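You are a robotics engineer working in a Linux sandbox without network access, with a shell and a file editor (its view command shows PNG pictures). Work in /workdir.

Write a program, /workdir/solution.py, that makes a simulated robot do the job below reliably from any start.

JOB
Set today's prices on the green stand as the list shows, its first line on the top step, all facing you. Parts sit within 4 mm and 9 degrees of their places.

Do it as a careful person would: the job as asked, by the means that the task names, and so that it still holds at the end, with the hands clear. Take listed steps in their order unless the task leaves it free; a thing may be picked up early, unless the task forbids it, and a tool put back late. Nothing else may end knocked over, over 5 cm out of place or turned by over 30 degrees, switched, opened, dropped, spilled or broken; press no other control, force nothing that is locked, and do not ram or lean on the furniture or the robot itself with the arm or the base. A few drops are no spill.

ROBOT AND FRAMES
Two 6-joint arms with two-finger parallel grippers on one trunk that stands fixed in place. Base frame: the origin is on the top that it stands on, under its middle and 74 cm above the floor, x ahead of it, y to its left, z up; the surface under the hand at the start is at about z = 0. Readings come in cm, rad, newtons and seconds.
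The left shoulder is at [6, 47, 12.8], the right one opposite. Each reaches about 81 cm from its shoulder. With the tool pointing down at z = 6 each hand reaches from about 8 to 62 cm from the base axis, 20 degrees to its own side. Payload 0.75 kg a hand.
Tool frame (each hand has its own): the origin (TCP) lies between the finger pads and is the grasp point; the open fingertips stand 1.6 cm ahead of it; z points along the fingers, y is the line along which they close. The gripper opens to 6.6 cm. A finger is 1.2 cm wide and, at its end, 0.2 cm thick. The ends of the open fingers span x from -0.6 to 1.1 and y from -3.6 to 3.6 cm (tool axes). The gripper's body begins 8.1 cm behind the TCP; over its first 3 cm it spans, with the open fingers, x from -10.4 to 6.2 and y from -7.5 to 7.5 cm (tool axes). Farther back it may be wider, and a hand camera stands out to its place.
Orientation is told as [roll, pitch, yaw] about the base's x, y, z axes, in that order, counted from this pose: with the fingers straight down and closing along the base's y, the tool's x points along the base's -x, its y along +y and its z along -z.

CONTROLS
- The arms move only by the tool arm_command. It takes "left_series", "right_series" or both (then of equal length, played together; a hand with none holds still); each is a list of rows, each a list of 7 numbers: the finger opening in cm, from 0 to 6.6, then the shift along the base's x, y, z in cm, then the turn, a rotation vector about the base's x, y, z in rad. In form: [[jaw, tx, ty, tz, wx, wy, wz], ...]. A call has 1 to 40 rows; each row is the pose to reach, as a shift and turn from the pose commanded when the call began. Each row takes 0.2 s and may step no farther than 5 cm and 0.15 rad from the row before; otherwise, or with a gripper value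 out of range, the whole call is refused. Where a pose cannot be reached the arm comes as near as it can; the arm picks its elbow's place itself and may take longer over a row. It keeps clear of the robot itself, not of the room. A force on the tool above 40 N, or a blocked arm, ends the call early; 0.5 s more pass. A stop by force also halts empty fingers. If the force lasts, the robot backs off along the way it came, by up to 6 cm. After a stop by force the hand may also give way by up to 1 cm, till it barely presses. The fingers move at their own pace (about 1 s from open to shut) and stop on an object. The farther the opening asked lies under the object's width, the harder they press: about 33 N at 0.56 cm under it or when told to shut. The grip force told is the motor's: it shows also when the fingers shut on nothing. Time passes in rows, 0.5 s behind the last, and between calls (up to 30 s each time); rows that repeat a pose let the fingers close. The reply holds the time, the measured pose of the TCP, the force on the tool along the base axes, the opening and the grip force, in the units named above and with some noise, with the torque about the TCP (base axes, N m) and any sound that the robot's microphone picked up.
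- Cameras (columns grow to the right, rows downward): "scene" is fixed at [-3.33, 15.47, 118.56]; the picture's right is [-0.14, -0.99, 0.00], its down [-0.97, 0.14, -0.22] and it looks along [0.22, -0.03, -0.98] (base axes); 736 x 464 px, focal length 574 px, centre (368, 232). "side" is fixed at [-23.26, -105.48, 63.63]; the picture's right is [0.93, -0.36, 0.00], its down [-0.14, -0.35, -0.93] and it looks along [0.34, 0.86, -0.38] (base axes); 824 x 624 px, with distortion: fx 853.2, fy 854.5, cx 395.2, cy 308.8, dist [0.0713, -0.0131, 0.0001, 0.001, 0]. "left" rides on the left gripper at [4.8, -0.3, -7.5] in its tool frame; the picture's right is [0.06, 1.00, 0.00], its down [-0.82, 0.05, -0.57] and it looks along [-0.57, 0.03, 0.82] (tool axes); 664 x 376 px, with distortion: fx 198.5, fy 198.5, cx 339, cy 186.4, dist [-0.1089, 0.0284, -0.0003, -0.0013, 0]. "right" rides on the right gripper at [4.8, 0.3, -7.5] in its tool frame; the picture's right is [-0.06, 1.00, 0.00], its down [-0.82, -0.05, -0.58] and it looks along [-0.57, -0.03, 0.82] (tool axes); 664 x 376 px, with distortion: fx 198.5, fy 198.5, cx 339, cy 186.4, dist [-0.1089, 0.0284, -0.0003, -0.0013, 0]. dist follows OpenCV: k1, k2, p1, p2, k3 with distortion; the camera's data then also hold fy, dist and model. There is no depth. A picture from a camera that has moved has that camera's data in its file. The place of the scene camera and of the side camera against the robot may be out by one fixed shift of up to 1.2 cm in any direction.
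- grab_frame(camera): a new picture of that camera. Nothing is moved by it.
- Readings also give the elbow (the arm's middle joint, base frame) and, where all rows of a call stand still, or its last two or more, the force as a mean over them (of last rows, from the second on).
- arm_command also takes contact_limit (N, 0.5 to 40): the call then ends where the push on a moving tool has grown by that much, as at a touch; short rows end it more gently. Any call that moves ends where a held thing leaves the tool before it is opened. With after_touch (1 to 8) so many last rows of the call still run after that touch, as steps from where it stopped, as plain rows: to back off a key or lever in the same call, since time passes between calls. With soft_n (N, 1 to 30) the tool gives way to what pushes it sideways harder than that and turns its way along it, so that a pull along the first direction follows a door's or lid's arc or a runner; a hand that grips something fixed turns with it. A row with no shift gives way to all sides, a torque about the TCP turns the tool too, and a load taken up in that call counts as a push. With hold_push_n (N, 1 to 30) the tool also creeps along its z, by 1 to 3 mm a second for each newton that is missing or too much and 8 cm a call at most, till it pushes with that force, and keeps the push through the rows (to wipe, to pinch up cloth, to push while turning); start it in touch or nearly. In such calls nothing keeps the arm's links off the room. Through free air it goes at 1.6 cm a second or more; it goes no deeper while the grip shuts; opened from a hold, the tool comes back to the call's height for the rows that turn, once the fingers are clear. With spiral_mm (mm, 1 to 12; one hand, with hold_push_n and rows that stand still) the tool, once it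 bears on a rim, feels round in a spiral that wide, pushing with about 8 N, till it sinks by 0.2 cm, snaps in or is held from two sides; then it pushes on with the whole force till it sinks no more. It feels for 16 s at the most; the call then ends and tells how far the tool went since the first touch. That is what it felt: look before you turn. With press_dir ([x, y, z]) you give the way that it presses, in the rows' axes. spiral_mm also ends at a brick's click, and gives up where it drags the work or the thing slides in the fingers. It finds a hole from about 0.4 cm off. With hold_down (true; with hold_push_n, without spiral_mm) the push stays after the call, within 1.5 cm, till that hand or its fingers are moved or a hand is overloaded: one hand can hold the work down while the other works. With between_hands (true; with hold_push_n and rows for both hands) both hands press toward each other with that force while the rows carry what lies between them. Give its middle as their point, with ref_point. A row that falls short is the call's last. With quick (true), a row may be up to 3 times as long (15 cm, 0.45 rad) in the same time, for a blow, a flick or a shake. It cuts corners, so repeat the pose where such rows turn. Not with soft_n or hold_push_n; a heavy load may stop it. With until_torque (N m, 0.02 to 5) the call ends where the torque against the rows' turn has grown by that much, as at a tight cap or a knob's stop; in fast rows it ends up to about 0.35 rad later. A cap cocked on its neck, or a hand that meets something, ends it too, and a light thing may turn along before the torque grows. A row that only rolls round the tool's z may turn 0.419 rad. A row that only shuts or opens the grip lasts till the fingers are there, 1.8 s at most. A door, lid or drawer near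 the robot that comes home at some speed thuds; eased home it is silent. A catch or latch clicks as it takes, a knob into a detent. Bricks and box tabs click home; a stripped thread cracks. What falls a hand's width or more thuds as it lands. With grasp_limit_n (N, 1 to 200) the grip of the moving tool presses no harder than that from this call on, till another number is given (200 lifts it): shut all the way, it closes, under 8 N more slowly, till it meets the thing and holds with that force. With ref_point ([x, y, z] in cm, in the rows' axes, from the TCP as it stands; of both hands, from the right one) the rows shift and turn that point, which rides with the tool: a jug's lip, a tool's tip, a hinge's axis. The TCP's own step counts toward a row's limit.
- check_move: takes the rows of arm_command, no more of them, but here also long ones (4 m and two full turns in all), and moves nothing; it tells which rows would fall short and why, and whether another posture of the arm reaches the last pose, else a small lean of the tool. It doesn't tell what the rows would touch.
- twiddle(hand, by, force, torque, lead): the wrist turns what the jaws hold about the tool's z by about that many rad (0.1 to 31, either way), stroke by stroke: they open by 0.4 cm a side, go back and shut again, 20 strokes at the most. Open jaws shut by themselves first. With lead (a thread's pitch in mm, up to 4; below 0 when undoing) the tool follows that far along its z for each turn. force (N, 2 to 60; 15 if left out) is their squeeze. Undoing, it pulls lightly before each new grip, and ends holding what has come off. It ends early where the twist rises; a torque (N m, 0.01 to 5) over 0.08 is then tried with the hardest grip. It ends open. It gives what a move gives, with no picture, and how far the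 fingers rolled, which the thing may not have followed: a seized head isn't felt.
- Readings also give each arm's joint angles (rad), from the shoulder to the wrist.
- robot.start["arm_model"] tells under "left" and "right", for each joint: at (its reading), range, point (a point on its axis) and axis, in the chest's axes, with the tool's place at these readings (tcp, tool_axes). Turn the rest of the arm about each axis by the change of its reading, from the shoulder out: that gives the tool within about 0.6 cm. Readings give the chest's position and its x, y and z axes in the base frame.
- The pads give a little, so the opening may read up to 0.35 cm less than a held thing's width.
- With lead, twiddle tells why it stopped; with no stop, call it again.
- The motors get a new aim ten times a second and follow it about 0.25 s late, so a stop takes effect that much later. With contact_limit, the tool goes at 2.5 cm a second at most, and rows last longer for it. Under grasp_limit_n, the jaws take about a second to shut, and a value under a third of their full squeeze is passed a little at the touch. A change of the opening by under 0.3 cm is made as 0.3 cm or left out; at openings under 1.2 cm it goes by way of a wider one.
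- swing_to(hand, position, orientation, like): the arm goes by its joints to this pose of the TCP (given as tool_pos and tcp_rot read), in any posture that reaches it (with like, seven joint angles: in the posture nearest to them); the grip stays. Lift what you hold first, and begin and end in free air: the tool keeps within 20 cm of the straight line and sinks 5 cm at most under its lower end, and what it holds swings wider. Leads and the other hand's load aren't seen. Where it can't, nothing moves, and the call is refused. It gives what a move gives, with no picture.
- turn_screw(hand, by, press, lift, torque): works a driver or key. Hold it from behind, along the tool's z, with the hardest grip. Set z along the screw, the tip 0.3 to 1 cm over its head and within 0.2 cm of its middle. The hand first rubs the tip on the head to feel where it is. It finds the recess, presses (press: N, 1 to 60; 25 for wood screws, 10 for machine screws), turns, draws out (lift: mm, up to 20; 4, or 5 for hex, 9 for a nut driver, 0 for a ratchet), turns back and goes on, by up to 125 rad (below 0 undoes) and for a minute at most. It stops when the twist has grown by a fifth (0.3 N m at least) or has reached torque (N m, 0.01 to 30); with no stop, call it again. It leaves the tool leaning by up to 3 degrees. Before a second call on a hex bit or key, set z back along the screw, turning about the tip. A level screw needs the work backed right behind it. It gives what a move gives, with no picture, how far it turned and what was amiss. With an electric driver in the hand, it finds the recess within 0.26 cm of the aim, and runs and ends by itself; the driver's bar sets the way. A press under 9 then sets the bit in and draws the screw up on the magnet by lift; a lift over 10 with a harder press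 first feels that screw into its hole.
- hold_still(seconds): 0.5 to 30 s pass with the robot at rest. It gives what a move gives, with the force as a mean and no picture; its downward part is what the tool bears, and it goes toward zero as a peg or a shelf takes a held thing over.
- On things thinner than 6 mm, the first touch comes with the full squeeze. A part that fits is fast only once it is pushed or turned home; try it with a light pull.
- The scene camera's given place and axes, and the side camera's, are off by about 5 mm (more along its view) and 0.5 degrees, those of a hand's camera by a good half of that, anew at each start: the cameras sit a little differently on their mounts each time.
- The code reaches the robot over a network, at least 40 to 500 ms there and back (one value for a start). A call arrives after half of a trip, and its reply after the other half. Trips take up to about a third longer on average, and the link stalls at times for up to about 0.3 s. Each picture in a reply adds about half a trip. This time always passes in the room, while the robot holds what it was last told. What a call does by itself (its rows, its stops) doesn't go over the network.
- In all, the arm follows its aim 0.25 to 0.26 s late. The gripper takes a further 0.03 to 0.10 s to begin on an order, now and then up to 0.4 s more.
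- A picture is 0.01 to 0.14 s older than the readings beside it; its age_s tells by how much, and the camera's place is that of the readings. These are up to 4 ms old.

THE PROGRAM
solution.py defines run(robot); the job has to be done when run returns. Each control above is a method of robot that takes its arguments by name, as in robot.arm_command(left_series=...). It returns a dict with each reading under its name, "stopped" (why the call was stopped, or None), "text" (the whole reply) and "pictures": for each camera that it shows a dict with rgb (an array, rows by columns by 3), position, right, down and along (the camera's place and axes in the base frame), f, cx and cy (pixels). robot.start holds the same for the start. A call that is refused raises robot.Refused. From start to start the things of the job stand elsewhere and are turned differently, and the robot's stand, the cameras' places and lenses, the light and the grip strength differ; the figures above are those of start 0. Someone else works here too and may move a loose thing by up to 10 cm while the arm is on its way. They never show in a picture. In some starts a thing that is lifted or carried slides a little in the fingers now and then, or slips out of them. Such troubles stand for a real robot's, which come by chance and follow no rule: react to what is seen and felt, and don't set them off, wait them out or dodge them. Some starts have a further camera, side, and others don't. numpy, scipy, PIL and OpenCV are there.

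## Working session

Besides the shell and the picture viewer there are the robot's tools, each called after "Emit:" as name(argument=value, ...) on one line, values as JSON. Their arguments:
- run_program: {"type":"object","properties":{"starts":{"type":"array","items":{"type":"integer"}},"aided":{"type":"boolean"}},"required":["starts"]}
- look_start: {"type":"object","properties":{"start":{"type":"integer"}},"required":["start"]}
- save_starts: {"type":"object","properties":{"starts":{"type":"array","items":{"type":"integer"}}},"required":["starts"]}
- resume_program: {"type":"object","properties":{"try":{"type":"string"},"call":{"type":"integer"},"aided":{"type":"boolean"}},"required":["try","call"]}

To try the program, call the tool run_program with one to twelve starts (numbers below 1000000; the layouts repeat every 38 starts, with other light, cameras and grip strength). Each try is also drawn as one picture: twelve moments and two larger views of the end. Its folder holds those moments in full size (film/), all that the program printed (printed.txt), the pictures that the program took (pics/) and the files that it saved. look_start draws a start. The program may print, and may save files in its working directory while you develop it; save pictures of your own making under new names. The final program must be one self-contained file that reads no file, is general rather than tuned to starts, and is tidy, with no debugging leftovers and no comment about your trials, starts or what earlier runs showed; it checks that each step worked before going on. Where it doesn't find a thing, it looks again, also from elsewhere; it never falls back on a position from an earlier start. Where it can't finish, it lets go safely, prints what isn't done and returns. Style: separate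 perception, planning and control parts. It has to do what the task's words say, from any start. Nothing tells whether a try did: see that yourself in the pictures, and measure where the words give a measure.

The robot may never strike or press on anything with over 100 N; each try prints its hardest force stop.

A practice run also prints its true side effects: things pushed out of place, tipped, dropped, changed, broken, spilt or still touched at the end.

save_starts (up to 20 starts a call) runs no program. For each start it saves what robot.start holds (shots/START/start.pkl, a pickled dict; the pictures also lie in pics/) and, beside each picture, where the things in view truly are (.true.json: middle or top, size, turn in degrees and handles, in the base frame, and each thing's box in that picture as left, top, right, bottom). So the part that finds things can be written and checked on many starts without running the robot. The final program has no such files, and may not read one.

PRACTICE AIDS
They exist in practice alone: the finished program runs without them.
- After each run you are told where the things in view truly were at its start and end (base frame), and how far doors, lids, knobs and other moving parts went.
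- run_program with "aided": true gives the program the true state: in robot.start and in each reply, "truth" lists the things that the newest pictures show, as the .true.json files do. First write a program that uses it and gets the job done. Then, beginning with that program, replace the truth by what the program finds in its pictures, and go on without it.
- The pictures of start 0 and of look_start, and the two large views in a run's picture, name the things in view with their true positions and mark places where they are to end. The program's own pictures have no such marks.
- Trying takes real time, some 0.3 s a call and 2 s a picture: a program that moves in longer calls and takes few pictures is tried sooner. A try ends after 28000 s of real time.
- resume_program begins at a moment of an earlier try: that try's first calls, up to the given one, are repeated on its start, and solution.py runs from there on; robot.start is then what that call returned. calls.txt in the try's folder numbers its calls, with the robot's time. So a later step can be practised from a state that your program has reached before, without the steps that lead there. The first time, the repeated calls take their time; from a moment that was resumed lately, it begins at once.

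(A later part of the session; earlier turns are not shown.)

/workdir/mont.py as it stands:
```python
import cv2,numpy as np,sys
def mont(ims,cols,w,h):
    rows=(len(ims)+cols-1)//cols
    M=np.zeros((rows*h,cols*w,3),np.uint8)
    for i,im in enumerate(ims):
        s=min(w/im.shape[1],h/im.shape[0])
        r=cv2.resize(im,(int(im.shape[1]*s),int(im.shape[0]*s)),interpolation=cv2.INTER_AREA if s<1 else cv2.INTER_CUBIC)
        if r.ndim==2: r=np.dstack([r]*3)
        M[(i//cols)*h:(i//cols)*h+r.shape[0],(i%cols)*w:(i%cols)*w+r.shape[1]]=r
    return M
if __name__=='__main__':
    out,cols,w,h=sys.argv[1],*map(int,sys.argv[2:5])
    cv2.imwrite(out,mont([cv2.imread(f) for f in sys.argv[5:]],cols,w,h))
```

View /workdir/v/b.png

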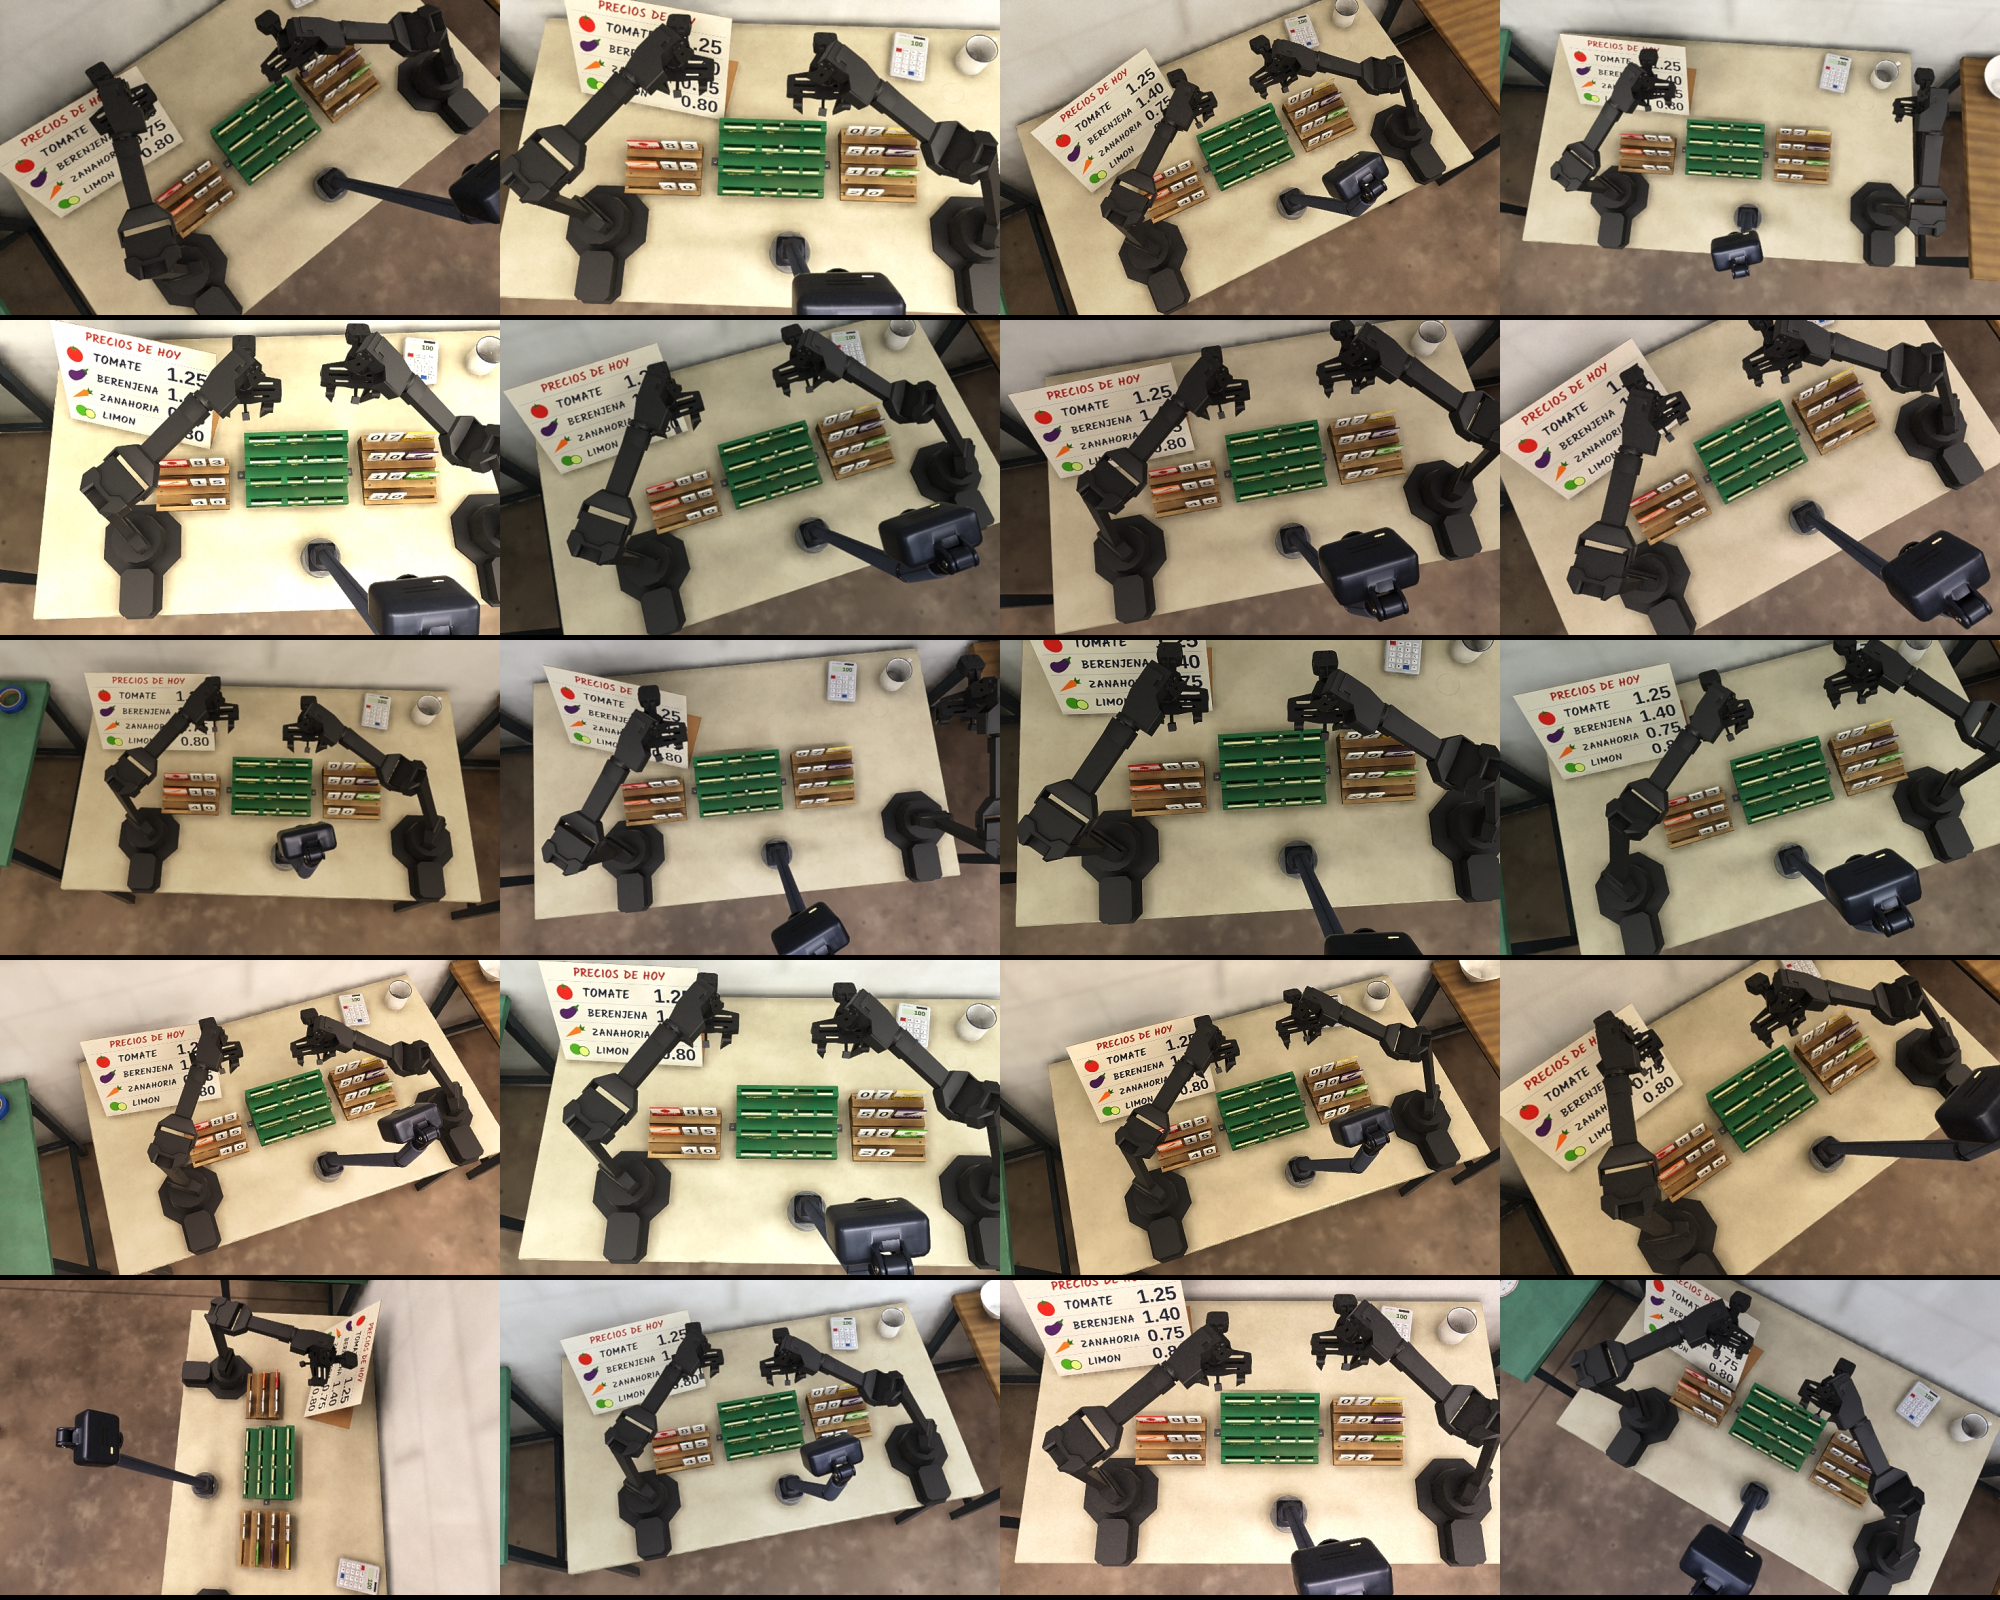

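View /workdir/v/a.png

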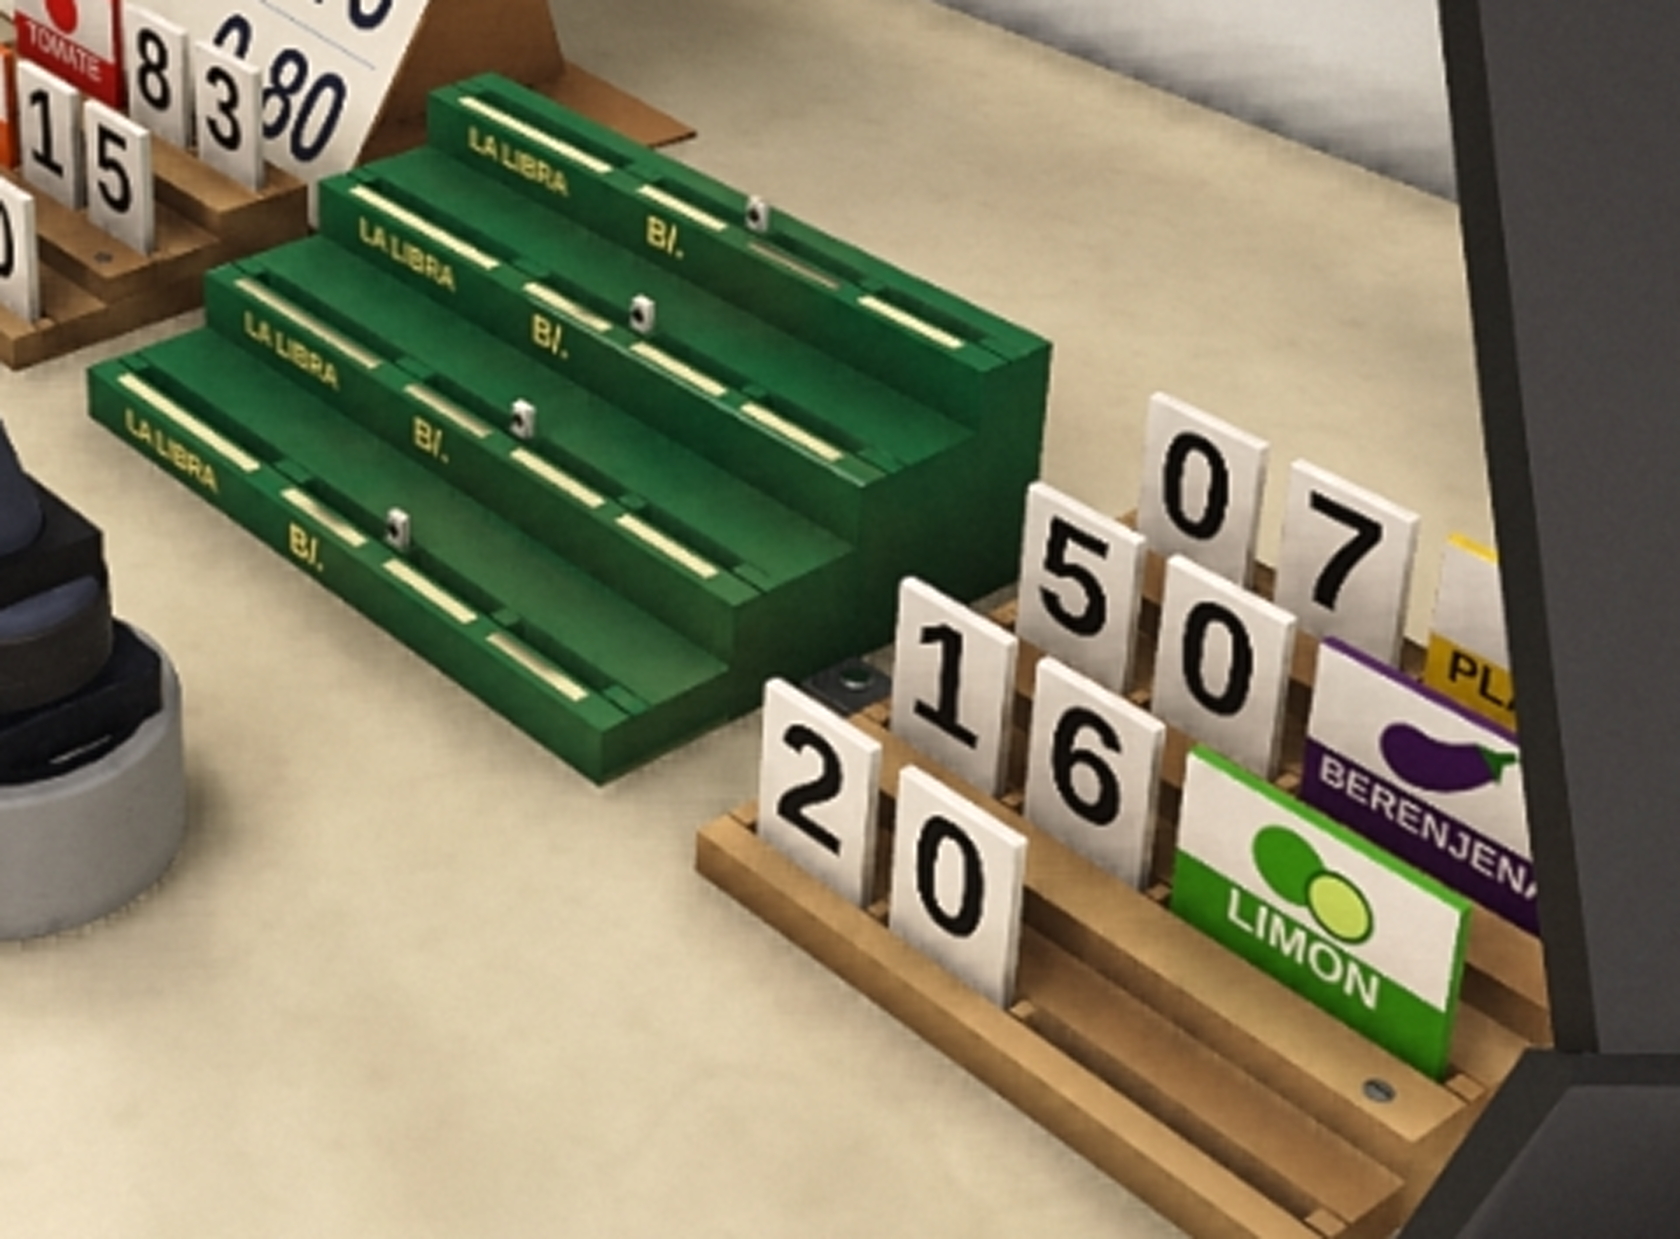

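```bash
cd /workdir; cat > explib.py <<'E'
import numpy as np, pickle, time
from scipy.spatial.transform import Rotation as Rot
R0=np.diag([-1.,1,-1])
def Rrpy(r): return Rot.from_euler('xyz',r).as_matrix()@R0
class X:
    def __init__(s,robot):
        s.r=robot; s.last=robot.start; s.log=[('start',None,robot.start)]; s.jaw={'left':6.6,'right':6.6}
    def pose(s,h): return np.array(s.last[h+'_tool_pos']),Rrpy(s.last[h+'_tcp_rot'])
    def call(s,**k):
        t=time.time(); r=s.r.arm_command(**k); s.last=r; s.log.append(('cmd',k,r))
        if r['stopped']: print('STOP',r['stopped'])
        return r
    def go(s,tg,step=3.,hold=1,**kw):
        d={}
        for h,(p,R) in tg.items():
            p0,Ra=s.pose(h); d[h]=np.r_[np.array(p)-p0,Rot.from_matrix(R@Ra.T).as_rotvec()]
        return s.rel(d,step,hold,**kw)
    def rel(s,d,step=3.,hold=1,**kw):
        d={h:np.array(v,float) for h,v in d.items()}
        n=max(max(int(np.ceil(max(np.linalg.norm(v[:3])/step,np.linalg.norm(v[3:])/0.13))),1) for v in d.values())
        k={h+'_series':[[s.jaw[h]]+list(map(float,v*min(1,(i+1)/n))) for i in range(n+hold)] for h,v in d.items()}
        return s.call(**k,**kw)
    def grab(s,c):
        r=s.r.grab_frame(camera=c); s.log.append(('grab',c,r)); return r
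    def show(s,tag=''):
        r=s.last
        print(tag,r['time_s'],*[(r[h+'_tool_pos'],r[h+'_tcp_rot'],r[h+'_wrist_force'],r[h+'_gripper_width']) for h in('left','right')])
    def save(s): pickle.dump(s.log,open('log.pkl','wb'))
def Rh(h,tilt=0):
    sg=1 if h=='right' else -1
    return Rot.from_euler('x',sg*np.radians(tilt)).as_matrix()@Rrpy([0,0,sg*np.pi/2])
E
cat explib.py > solution.py; cat >> solution.py <<'E'
def run(robot):
    x=X(robot)
    print([a for a in dir(robot) if not a.startswith('_')])
    r=x.go({'left':([24,36,24],Rh('left')),'right':([24,-26,24],Rh('right'))}); x.show()
    print(r.keys(),r['pictures'].keys()); print(r['text'])
    r=x.grab('left'); print(r.keys()); print(r['text']); x.grab('right')
    x.jaw={'left':2.5,'right':2.5}
    for pl,pr in [([21,31.5,18],[26.2,-21.5,18]),([21,31.5,12],[26.2,-21.5,13])]:
        for i in range(3):
            x.go({'left':(pl,Rh('left')),'right':(pr,Rh('right'))}); x.show()
        x.grab('left');x.grab('right')
    x.jaw={'left':0.5,'right':0.5}
    x.go({'left':([24,30,22],Rh('left')),'right':([24,-30,22],Rh('right'))}); x.show()
    for p in ([24,15,22],[24,15,16],[24,5,16],[19,0,16],[30,0,17],[24,36,24]):
        x.go({'left':(p,Rh('left'))}); x.show(); x.grab('left')
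    for p in ([24,-6,22],[24,-6,16],[24,0,16],[19,5,16],[30,0,17],[24,-36,24]):
        x.go({'right':(p,Rh('right'))}); x.show(); x.grab('right')
    x.grab('scene')
    print(robot.check_move(right_series=[[1,0,60,-10,0,0,0]]))
    x.save()
E
```

```text
(no output)
```

Emit:
run_program(starts=[0], aided=true)

```text
start 0: the program ran to its end; ended at 44 s after 40 calls; force stops 0; side effects: none; picture: runs/003_start0/film.png
truly, at the start (base frame, cm): tomato card middle [26.2, 38.5, 5.7], turned -90.0 degrees; number one tile middle [21.0, 31.5, 4.5], turned -90.0 degrees; number two tile middle [15.8, -16.5, 3.3], turned -90.0 degrees; number five tile middle [21.0, 26.5, 4.5], turned -90.0 degrees; aubergine card middle [26.2, -28.5, 5.7], turned -90.0 degrees; number one tile middle [21.0, -16.5, 4.5], turned -90.0 degrees; number four tile middle [15.8, 31.5, 3.3], turned -90.0 degrees; number zero tile middle [15.8, 26.5, 3.3], turned -90.0 degrees; carrot card middle [21.0, 38.5, 4.5], turned -90.0 degrees; number zero tile middle [15.8, -21.5, 3.3], turned -90.0 degrees; number seven tile middle [31.4, -21.5, 6.9], turned -90.0 degrees; number five tile middle [26.2, -16.5, 5.7], turned -90.0 degrees; lime card middle [21.0, -28.5, 4.5], turned -90.0 degrees; number zero tile middle [26.2, -21.5, 5.7], turned -90.0 degrees; number eight tile middle [26.2, 31.5, 5.7], turned -90.0 degrees; number zero tile middle [31.4, -16.5, 6.9], turned -90.0 degrees
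truly, at the end (base frame, cm): tomato card middle [26.2, 38.5, 5.7], turned -90.0 degrees; number one tile middle [21.0, 31.5, 4.5], turned -90.0 degrees; number two tile middle [15.8, -16.5, 3.3], turned -90.0 degrees; number five tile middle [21.0, 26.5, 4.5], turned -90.0 degrees; aubergine card middle [26.2, -28.5, 5.7], turned -90.0 degrees; number one tile middle [21.0, -16.5, 4.5], turned -90.0 degrees; number four tile middle [15.8, 31.5, 3.3], turned -90.0 degrees; number zero tile middle [15.8, 26.5, 3.3], turned -90.0 degrees; carrot card middle [21.0, 38.5, 4.5], turned -90.0 degrees; number zero tile middle [15.8, -21.5, 3.3], turned -90.0 degrees; number seven tile middle [31.4, -21.5, 6.9], turned -90.0 degrees; number five tile middle [26.2, -16.5, 5.7], turned -90.0 degrees; lime card middle [21.0, -28.5, 4.5], turned -90.0 degrees; number zero tile middle [26.2, -21.5, 5.7], turned -90.0 degrees; number eight tile middle [26.2, 31.5, 5.7], turned -90.0 degrees; number zero tile middle [31.4, -16.5, 6.9], turned -90.0 degrees
{'stopped': None, 'text': 'right hand would fall short: row 1 (row 1: the arm is stretched; short by 18.7 cm and 0.0 rad; no clear posture reaches the last pose from here)', 'right hand would fall short': 'row 1 (row 1: the arm is stretched; short by 18.7 cm and 0.0 rad; no clear posture reaches the last pose from here)', 'truth': [{'name': 'tomato card', 'centre': [26.2, 38.5, 5.7], 'size': [8.0, 0.5, 6.0], 'yaw': -90.0, 'tilt': 0, 'foot_top_z': [2.7, 8.7]}, {'name': 'number one tile', 'centre': [21.0, 31.5, 4.5], 'size': [4.0, 0.5, 6.0], 'yaw': -90.0, 'tilt': 0, 'foot_top_z': [1.5, 7.5]}, {'name': 'number two tile', 'centre': [15.8, -16.5, 3.3], 'size': [4.0, 0.5, 6.0], 'yaw': -90.0, 'tilt': 0, 'foot_top_z': [0.3, 6.3]}, {'name':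 'number five tile', 'centre': [21.0, 26.5, 4.5], 'size': [4.0, 0.5, 6.0], 'yaw': -90.0, 'tilt': 0, 'foot_top_z': [1.5, 7.5]}, {'name': 'aubergine card', 'centre': [26.2, -28.5, 5.7], 'size': [8.0, 0.5, 6.0], 'yaw': -90.0, 'tilt': 0, 'foot_top_z': [2.7, 8.7]}, {'name': 'number one tile', 'centre': [21.0, -16.5, 4.5], 'size': [4.0, 0.5, 6.0], 'yaw': -90.0, 'tilt': 0, 'foot_top_z': [1.5, 7.5]}, {'name': 'number four tile', 'centre': [15.8, 31.5, 3.3], 'size': [4.0, 0.5, 6.0], 'yaw': -90.0, 'tilt': 0, 'foot_top_z': [0.3, 6.3]}, {'name': 'number zero tile', 'centre': [15.8, 26.5, 3.3], 'size': [4.0, 0.5, 6.0], 'yaw': -90.0, 'tilt': 0, 'foot_top_z': [0.3, 6.3]}, {'name': 'carrot card', 'centre': [21.0, 38.5, 4.5], 'size': [8.0, 0.5, 6.0], 'yaw': -90.0, 'tilt': 0, 'foot_top_z': [1.5, 7.5]}, {'name': 'number zero tile', 'centre': [15.8, -21.5, 3.3], 'size': [4.0, 0.5, 6.0], 'yaw': -90.0, 'tilt': 0, 'foot_top_z': [0.3, 6.3]}, {'name': 'number seven tile', 'centre': [31.4, -21.5, 6.9], 'size': [4.0, 0.5, 6.0], 'yaw': -90.0, 'tilt': 0, 'foot_top_z': [3.9, 9.9]}, {'name': 'number five tile', 'centre': [26.2, -16.5, 5.7], 'size': [4.0, 0.5, 6.0], 'yaw': -90.0, 'tilt': 0, 'foot_top_z': [2.7, 8.7]}, {'name': 'lime card', 'centre': [21.0, -28.5, 4.5], 'size': [8.0, 0.5, 6.0], 'yaw': -90.0, 'tilt': 0, 'foot_top_z': [1.5, 7.5]}, {'name': 'number zero tile', 'centre': [26.2, -21.5, 5.7], 'size': [4.0, 0.5, 6.0], 'yaw': -90.0, 'tilt': 0, 'foot_top_z': [2.7, 8.7]}, {'name': 'number eight tile', 'centre': [26.2, 31.5, 5.7], 'size': [4.0, 0.5, 6.0], 'yaw': -90.0, 'tilt': 0, 'foot_top_z': [2.7, 8.7]}, {'name': 'number zero tile', 'centre': [31.4, -16.5, 6.9], 'size': [4.0, 0.5, 6.0], 'yaw': -90.0, 'tilt': 0, 'foot_top_z': [3.9, 9.9]}], 'pictures': {}}
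```

```bash
cd /workdir; ls runs/003_start0 runs/003_start0/pics | head -30; cut -c1-260 runs/003_start0/printed.txt | head -90
```

```text
runs/003_start0:
calls.txt
film
film.png
log.pkl
pics
printed.txt
solution.py

runs/003_start0/pics:
000_left.json
000_left.png
000_right.json
000_right.png
000_scene.json
000_scene.png
000_side.json
000_side.png
002_left.json
002_left.png
003_right.json
003_right.png
008_left.json
008_left.png
009_right.json
009_right.png
014_left.json
014_left.png
015_right.json
015_right.png
['Refused', 'start']
 3.5 ([23.94, 36.0, 24.28], [-0.031, 0.002, -1.569], [1.5, -1.8, 1.5], 6.6) ([24.08, -25.92, 24.41], [0.038, 0.011, 1.564], [1.3, 2.3, 2.2], 6.6)
dict_keys(['stopped', 'text', 'time_s', 'left_tool_pos', 'left_tcp_rot', 'left_wrist_force', 'left_ft_torque', 'left_gripper_width', 'left_finger_force', 'left_joint angles', 'left_elbow', 'right_tool_pos', 'right_tcp_rot', 'right_wrist_force', 'right_ft_torqu
time_s: 3.5
left_tool_pos: [23.94, 36.0, 24.28]
left_tcp_rot: [-0.031, 0.002, -1.569]
left_wrist_force: [1.5, -1.8, 1.5]
left_ft_torque: [0.05, 0.05, -0.01]
left_gripper_width: 6.6
left_finger_force: 0.1
left_joint angles: [0.536, -0.471, 0.0, 1.976, 0.014, 1.665, -1.033]
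left_elbow: [-1.2, 51.31, 42.2]
right_tool_pos: [24.08, -25.92, 24.41]
right_tcp_rot: [0.038, 0.011, 1.564]
right_wrist_force: [1.3, 2.3, 2.2]
right_ft_torque: [-0.05, 0.08, -0.02]
right_gripper_width: 6.6
right_finger_force: 0.1
right_joint angles: [0.846, -0.246, 0.0, 1.784, 0.021, 1.637, -0.717]
right_elbow: [5.0, -48.22, 43.3]
left joints allow a turn about the tool's z of: [1.92, -4.014]
right joints allow a turn about the tool's z of: [3.665, -2.269]
chest position: [-0.0, 0.0, 12.8]
chest axes: [[1.0, 0.0, 0.0], [0.0, 1.0, 0.0], [0.0, 0.0, 1.0]]
dict_keys(['stopped', 'text', 'taken', 'truth', 'pictures'])
taken
 5.7 ([20.83, 31.68, 18.37], [0.01, -0.01, -1.569], [0.0, 0.8, 1.5], 2.49) ([25.99, -21.91, 18.76], [-0.015, -0.025, 1.578], [0.7, 0.1, 0.4], 2.53)
 6.8 ([20.97, 31.53, 17.96], [0.002, 0.0, -1.572], [0.0, 1.4, 1.5], 2.49) ([26.09, -21.67, 17.5], [0.003, 0.011, 1.569], [-1.8, -1.7, -1.1], 2.53)
 7.9 ([20.97, 31.53, 17.95], [0.002, 0.0, -1.572], [-0.4, 0.3, -0.2], 2.49) ([26.25, -21.47, 17.88], [-0.002, 0.003, 1.569], [-0.9, -1.8, -2.0], 2.53)
 9.8 ([21.11, 31.48, 12.05], [0.002, 0.0, -1.574], [0.1, -0.2, 1.7], 2.49) ([26.24, -21.31, 13.55], [-0.005, -0.01, 1.567], [0.4, -0.6, 2.7], 2.53)
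 10.9 ([21.09, 31.55, 11.98], [0.0, 0.002, -1.574], [0.4, -1.8, 1.7], 2.49) ([26.19, -21.34, 12.95], [0.005, 0.002, 1.576], [-0.2, 0.0, 1.2], 2.53)
 12.0 ([21.05, 31.44, 11.91], [0.0, -0.003, -1.569], [0.1, 1.4, 2.1], 2.49) ([26.11, -21.55, 12.67], [0.007, 0.005, 1.574], [2.2, 1.1, 1.0], 2.53)
 14.6 ([23.64, 30.25, 21.75], [-0.005, 0.002, -1.569], [-2.3, 1.1, -2.2], 0.55) ([23.92, -30.01, 21.45], [0.012, 0.012, 1.567], [-0.3, 0.5, -2.2], 0.44)
 16.7 ([24.35, 15.12, 21.72], [-0.003, 0.007, -1.567], [-1.1, 2.8, -1.4], 0.55) ([23.9, -30.03, 21.48], [0.012, 0.012, 1.567], [-0.4, 0.9, -1.8], 0.44)
 18.4 ([24.26, 14.61, 16.35], [0.005, -0.002, -1.569], [0.5, 0.1, 1.4], 0.55) ([23.9, -30.03, 21.48], [0.012, 0.012, 1.567], [0.3, 0.2, -1.4], 0.44)
 20.4 ([23.72, 5.15, 15.58], [0.0, 0.007, -1.575], [-1.7, 4.4, -1.9], 0.55) ([23.9, -30.03, 21.49], [0.012, 0.012, 1.567], [0.3, 0.6, -2.4], 0.44)
 22.2 ([19.14, -0.15, 15.95], [0.004, -0.004, -1.571], [-1.7, 5.4, -1.7], 0.55) ([23.9, -30.03, 21.49], [0.012, 0.012, 1.567], [0.3, 0.2, -1.7], 0.44)
 24.2 ([29.84, -0.09, 16.82], [-0.002, 0.004, -1.567], [-3.3, 7.4, -2.5], 0.55) ([23.9, -30.03, 21.49], [0.012, 0.012, 1.567], [0.4, -0.4, -1.5], 0.44)
 28.1 ([23.98, 36.18, 24.5], [-0.007, -0.007, -1.574], [2.4, -2.5, 1.3], 0.55) ([23.9, -30.03, 21.49], [0.012, 0.012, 1.567], [0.5, 0.2, -2.8], 0.44)
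 31.1 ([23.94, 36.23, 24.5], [-0.009, -0.005, -1.574], [2.4, -1.9, 1.3], 0.55) ([24.35, -6.16, 22.3], [-0.018, -0.014, 1.574], [-2.1, -5.4, -1.7], 0.44)
 33.0 ([23.94, 36.23, 24.5], [-0.009, -0.005, -1.574], [1.5, -1.1, 0.0], 0.55) ([24.16, -5.86, 16.53], [-0.005, -0.005, 1.574], [0.1, 0.5, 1.5], 0.44)
 34.6 ([23.94, 36.23, 24.5], [-0.009, -0.005, -1.574], [2.2, -0.7, 1.4], 0.55) ([23.92, -0.3, 15.3], [0.0, 0.009, 1.565], [-2.0, -5.3, -1.3], 0.44)
 36.7 ([23.94, 36.23, 24.5], [-0.009, -0.005, -1.574], [1.8, -1.1, 0.7], 0.55) ([18.84, 5.28, 15.93], [-0.002, 0.005, 1.573], [-1.0, -5.5, -0.6], 0.44)
 39.0 ([23.94, 36.23, 24.5], [-0.009, -0.005, -1.574], [2.3, -1.0, 1.8], 0.55) ([29.86, 0.16, 15.18], [0.022, 0.031, 1.571], [4.0, 7.8, 0.8], 0.44)
 42.9 ([23.94, 36.23, 24.5], [-0.009, -0.005, -1.574], [1.7, -0.6, 0.3], 0.55) ([24.36, -35.89, 26.19], [-0.011, -0.04, 1.569], [1.9, 1.3, 1.0], 0.44)
{'stopped': None, 'text': 'right hand would fall short: row 1 (row 1: the arm is stretched; short by 18.7 cm and 0.0 rad; no clear posture reaches the last pose from here)', 'right hand would fall short': 'row 1 (row 1: the arm is stretched; short by 18.7 cm a
```

```bash
cd /workdir; ls runs/003_start0/pics/*.png | xargs -n1 basename | tr '\n' ' '; cd runs/003_start0/pics; python3 ../../../mont.py /workdir/v/a.png 2 996 564 008_left.png 009_right.png 014_left.png 015_right.png 020_left.png 032_right.png
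```

```text
000_left.png 000_right.png 000_scene.png 000_side.png 002_left.png 003_right.png 008_left.png 009_right.png 014_left.png 015_right.png 019_left.png 021_left.png 023_left.png 026_left.png 028_left.png 031_left.png 033_right.png 035_right.png 038_right.png 040_right.png 043_right.png 045_right.png 046_scene.png [ WARN:0@0.042] global loadsave.cpp:275 findDecoder imread_('020_left.png'): can't open/read file: check file path/integrity
[ WARN:0@0.042] global loadsave.cpp:275 findDecoder imread_('032_right.png'): can't open/read file: check file path/integrity
Traceback (most recent call last):
  File "/workdir/runs/003_start0/pics/../../../mont.py", line 13, in <module>
    cv2.imwrite(out,mont([cv2.imread(f) for f in sys.argv[5:]],cols,w,h))
                    ~~~~^^^^^^^^^^^^^^^^^^^^^^^^^^^^^^^^^^^^^^^^^^^^^^^^
  File "/workdir/runs/003_start0/pics/../../../mont.py", line 6, in mont
    s=min(w/im.shape[1],h/im.shape[0])
            ^^^^^^^^
AttributeError: 'NoneType' object has no attribute 'shape'
```

View /workdir/v/a.png

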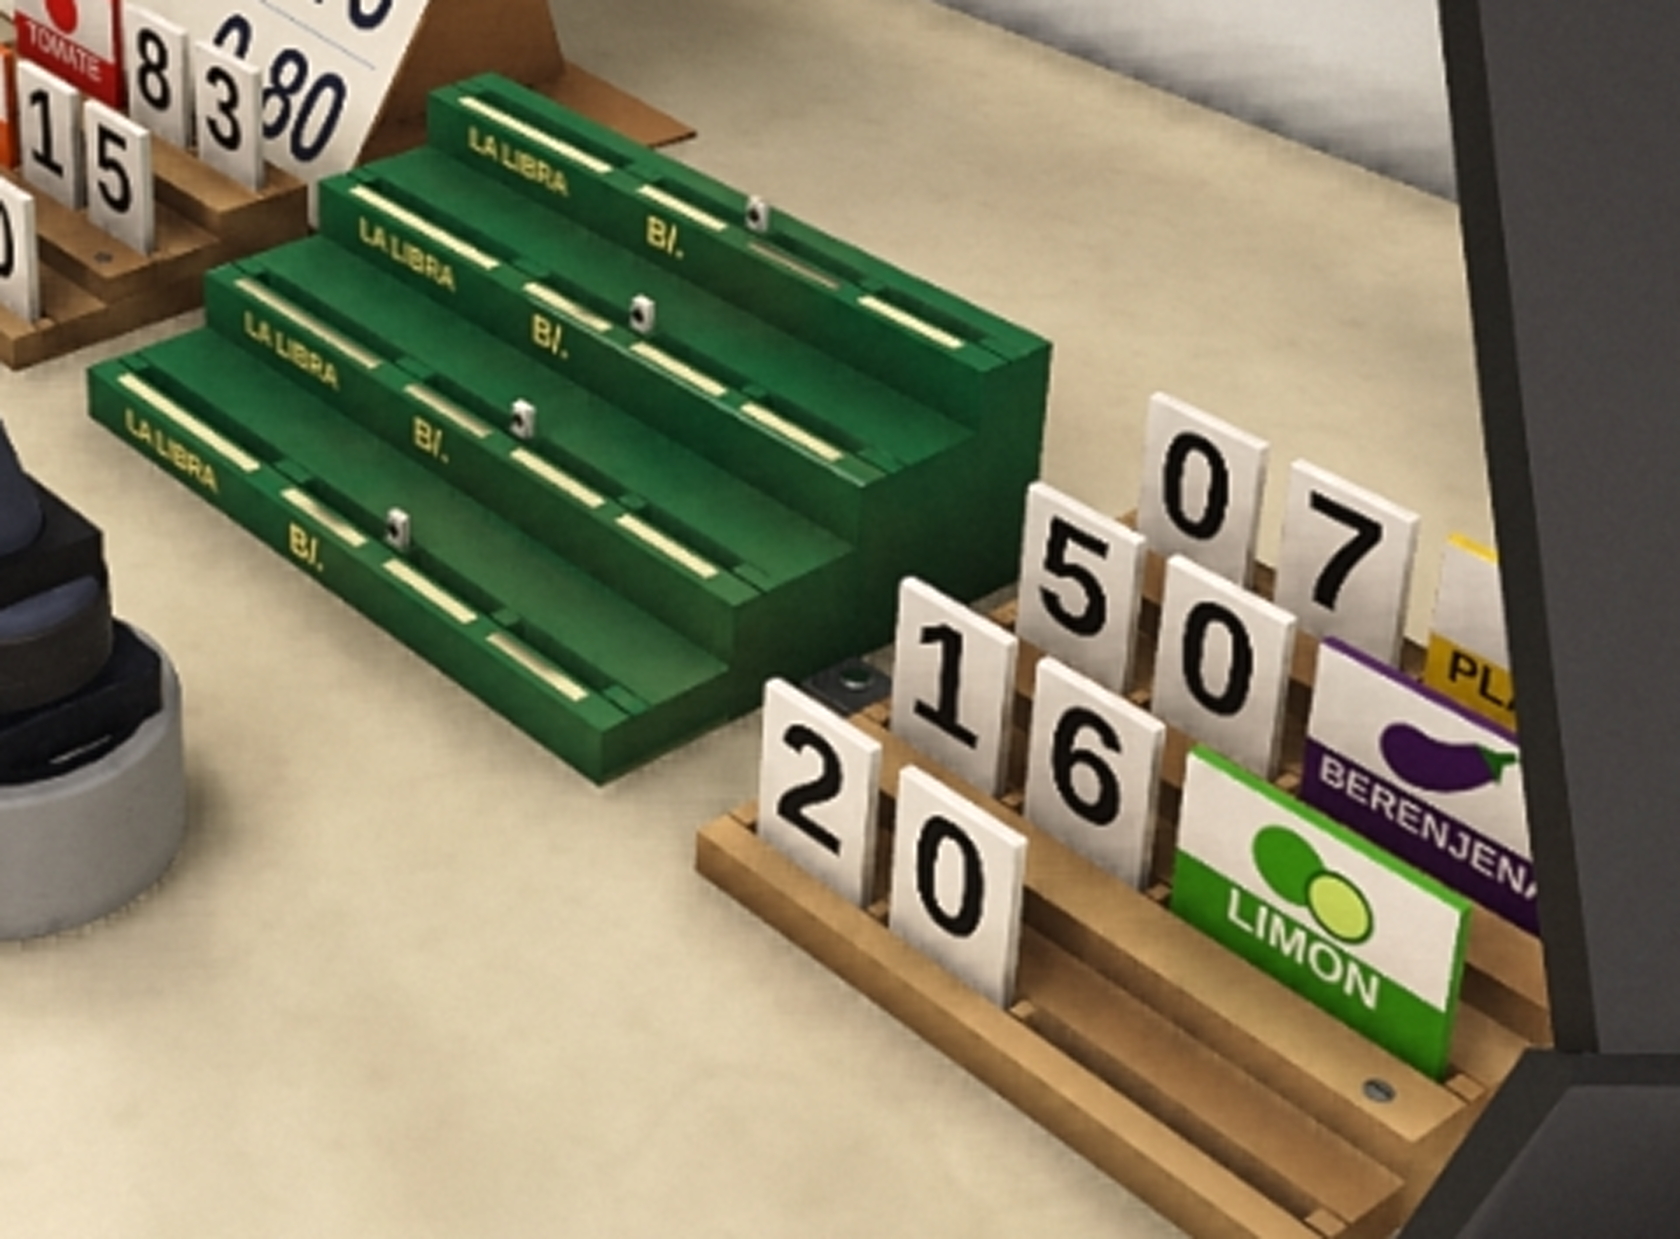

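```bash
cd /workdir/runs/003_start0/pics; rm /workdir/v/a.png; python3 ../../../mont.py /workdir/v/a.png 2 900 510 008_left.png 009_right.png 014_left.png 015_right.png 021_left.png 035_right.png
```

```text
(no output)
```

View /workdir/v/a.png

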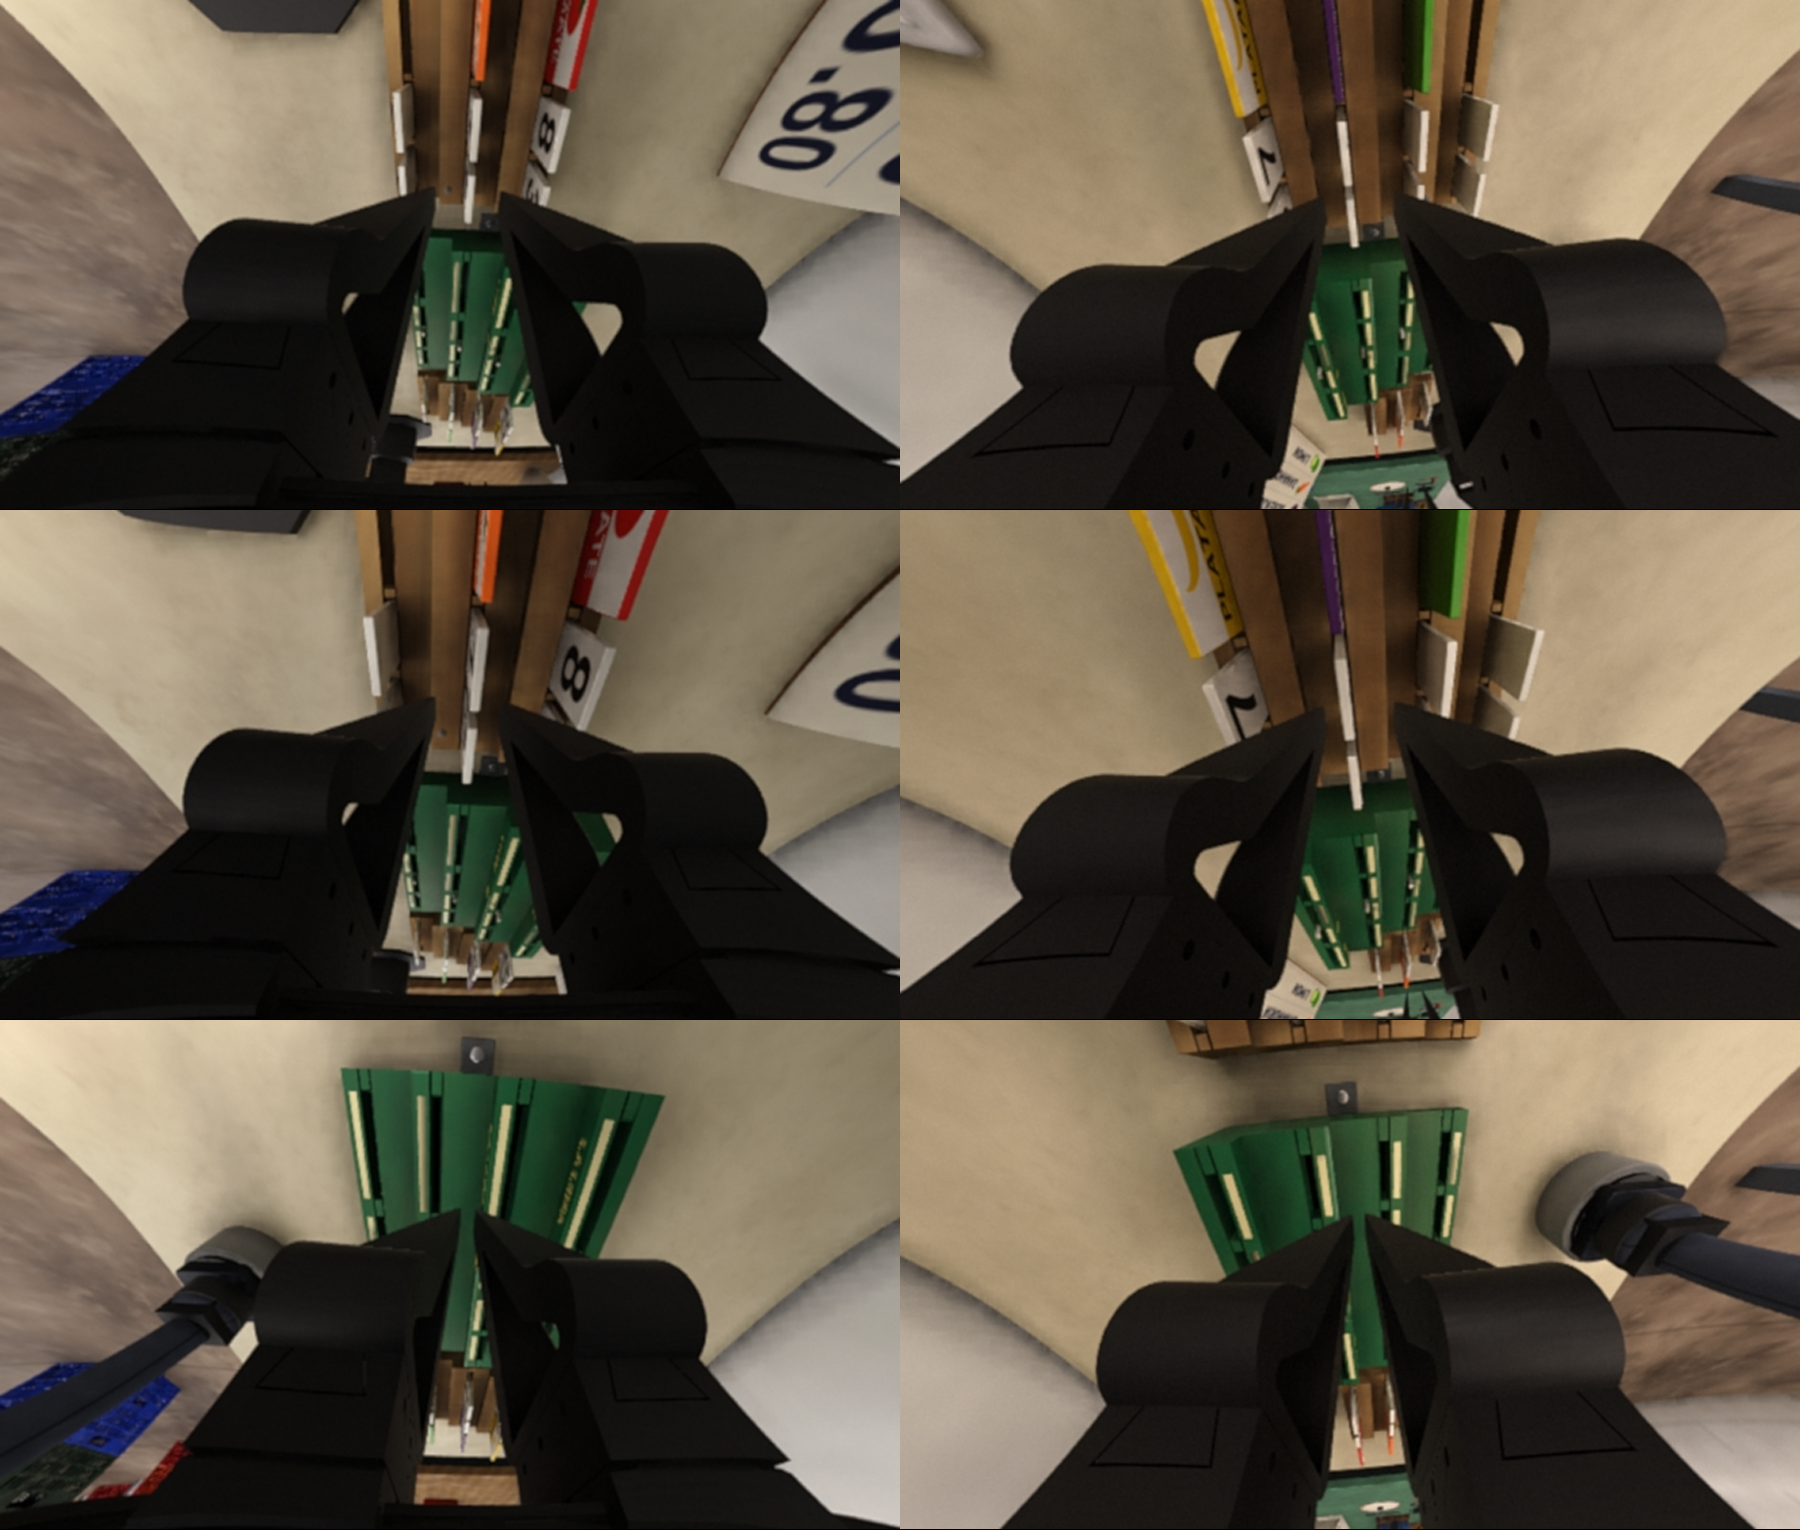

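```bash
cd /workdir; cat > t3.py <<'E'
import pickle,numpy as np,cv2
np.set_printoptions(precision=2,suppress=True)
s=pickle.load(open('shots/3/start.pkl','rb'));p=s['pictures']['side']
K=np.array([[p['f'],0,p['cx']],[0,p['fy'],p['cy']],[0,0,1]])
R=np.c_[p['right'],p['down'],p['along']];C=p['position']
Z=lambda u,v:np.array([(u+.5)/3.5-.5+280,(v+.5)/3.5-.5+270])
def ray(u,v):
    q=cv2.undistortPoints(Z(u,v).reshape(1,1,2),K,p['dist']).ravel();return R@np.r_[q,1]
def onz(u,v,z): d=ray(u,v);return C+d*(z-C[2])/d[2]
def ony(u,v,y): d=ray(u,v);return C+d*(y-C[1])/d[1]
def onx(u,v,x): d=ray(u,v);return C+d*(x-C[0])/d[0]
# tile corners
X=np.array([[15.55,-14.5,6.3],[15.55,-18.5,6.3],[15.55,-19.5,6.3],[15.55,-23.5,6.3],[31.15,-14.5,9.9],[31.15,-23.5,9.9],[20.75,-32.5,7.5]])
U=[(765,683),(866,749),(898,770),(1012,845),(1150,396),(1406,522),(1458,912)]
off=np.mean([x-onz(*u,x[2]) for x,u in zip(X,U)],0);print([x-onz(*u,x[2]) for x,u in zip(X,U)]);C=C+off
a=onz(603,785,0);b=onz(90,418,0);print(a,b,np.linalg.norm(a-b))
ey=(b-a)/np.linalg.norm(a-b);ex=np.array([ey[1],-ey[0],0]);o=(a+b)/2;M=np.c_[ex,ey,[0,0,1]]
def onp(u,v,p0,n): d=ray(u,v);return M.T@(C+d*((p0-C)@n)/(d@n)-o)
for u in [(603,730),(730,670),(735,603),(855,550),(863,485),(980,430),(988,372),(1052,343)]: print('R',onp(*u,a,ey))
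for u in [(88,368),(207,268),(320,178),(430,90),(488,72)]: print('L',onp(*u,b,ey))
z=onp(603,730,a,ey)[2]
for u in [(118,379),(130,372),(248,471),(261,465),(281,494),(354,546),(384,566),(462,622),(486,640),(574,699),(588,692)]: print('s',onp(*u,np.array([0,0,z]),np.array([0,0,1.])))
print('rack',onz(697,872,0));x0=onz(697,872,0)[0];y0=onz(697,872,0)[1]
print(onx(697,828,x0))
for u in [(1410,1143),(1550,1045)]: print(onz(*u,2.7),onz(*u,2.5))
E
python3 t3.py; python3 - <<'E'
import cv2,numpy as np
from mont import mont
d='runs/003_start0/pics/'
g=lambda im:(255*(im/255.)**0.6).astype(np.uint8)
a=cv2.imread(d+'021_left.png')[10:180,240:500];b=cv2.imread(d+'015_right.png')[0:170,240:500]
c=cv2.imread('shots/18/pics/000_side.png')[360:560,510:770];e=cv2.imread('shots/22/pics/000_side.png')[250:480,330:680]
cv2.imwrite('v/a.png',mont([g(a),g(b),c,e],2,900,600))
E
```

```text
[array([-0.82, -0.05,  0.  ]), array([-0.82, -0.19,  0.  ]), array([-0.82, -0.02,  0.  ]), array([-0.81, -0.06,  0.  ]), array([-1.22, -0.17,  0.  ]), array([-1.15, -0.17,  0.  ]), array([-0.93,  0.1 ,  0.  ])]
[14.56 -8.95 -0.  ] [14.27 19.2   0.  ] 28.14576694044248
R [ -0.07 -14.07   1.99]
R [  5.15 -14.07   1.9 ]
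R [  5.22 -14.07   4.28]
R [ 10.43 -14.07   4.14]
R [ 10.59 -14.07   6.43]
R [ 15.94 -14.07   6.49]
R [ 16.08 -14.07   8.55]
R [ 19.14 -14.07   8.58]
L [ 0.02 14.07  2.07]
L [ 5.37 14.07  4.47]
L [10.65 14.07  6.62]
L [15.98 14.07  8.81]
L [18.9  14.07  8.8 ]
s [ 0.49 12.82  1.99]
s [ 1.12 12.99  1.99]
s [0.39 4.61 1.99]
s [0.98 4.66 1.99]
s [0.38 2.68 1.99]
s [ 0.32 -1.45  1.99]
s [ 0.35 -3.01  1.99]
s [ 0.28 -7.08  1.99]
s [ 0.23 -8.31  1.99]
s [  0.3  -12.36   1.99]
s [  0.87 -12.35   1.99]
rack [ 14.   -13.65   0.  ]
[ 14.   -13.57   1.48]
[ 18.17 -33.85   2.7 ] [ 18.38 -33.73   2.5 ]
[ 23.86 -33.88   2.7 ] [ 24.09 -33.77   2.5 ]
```

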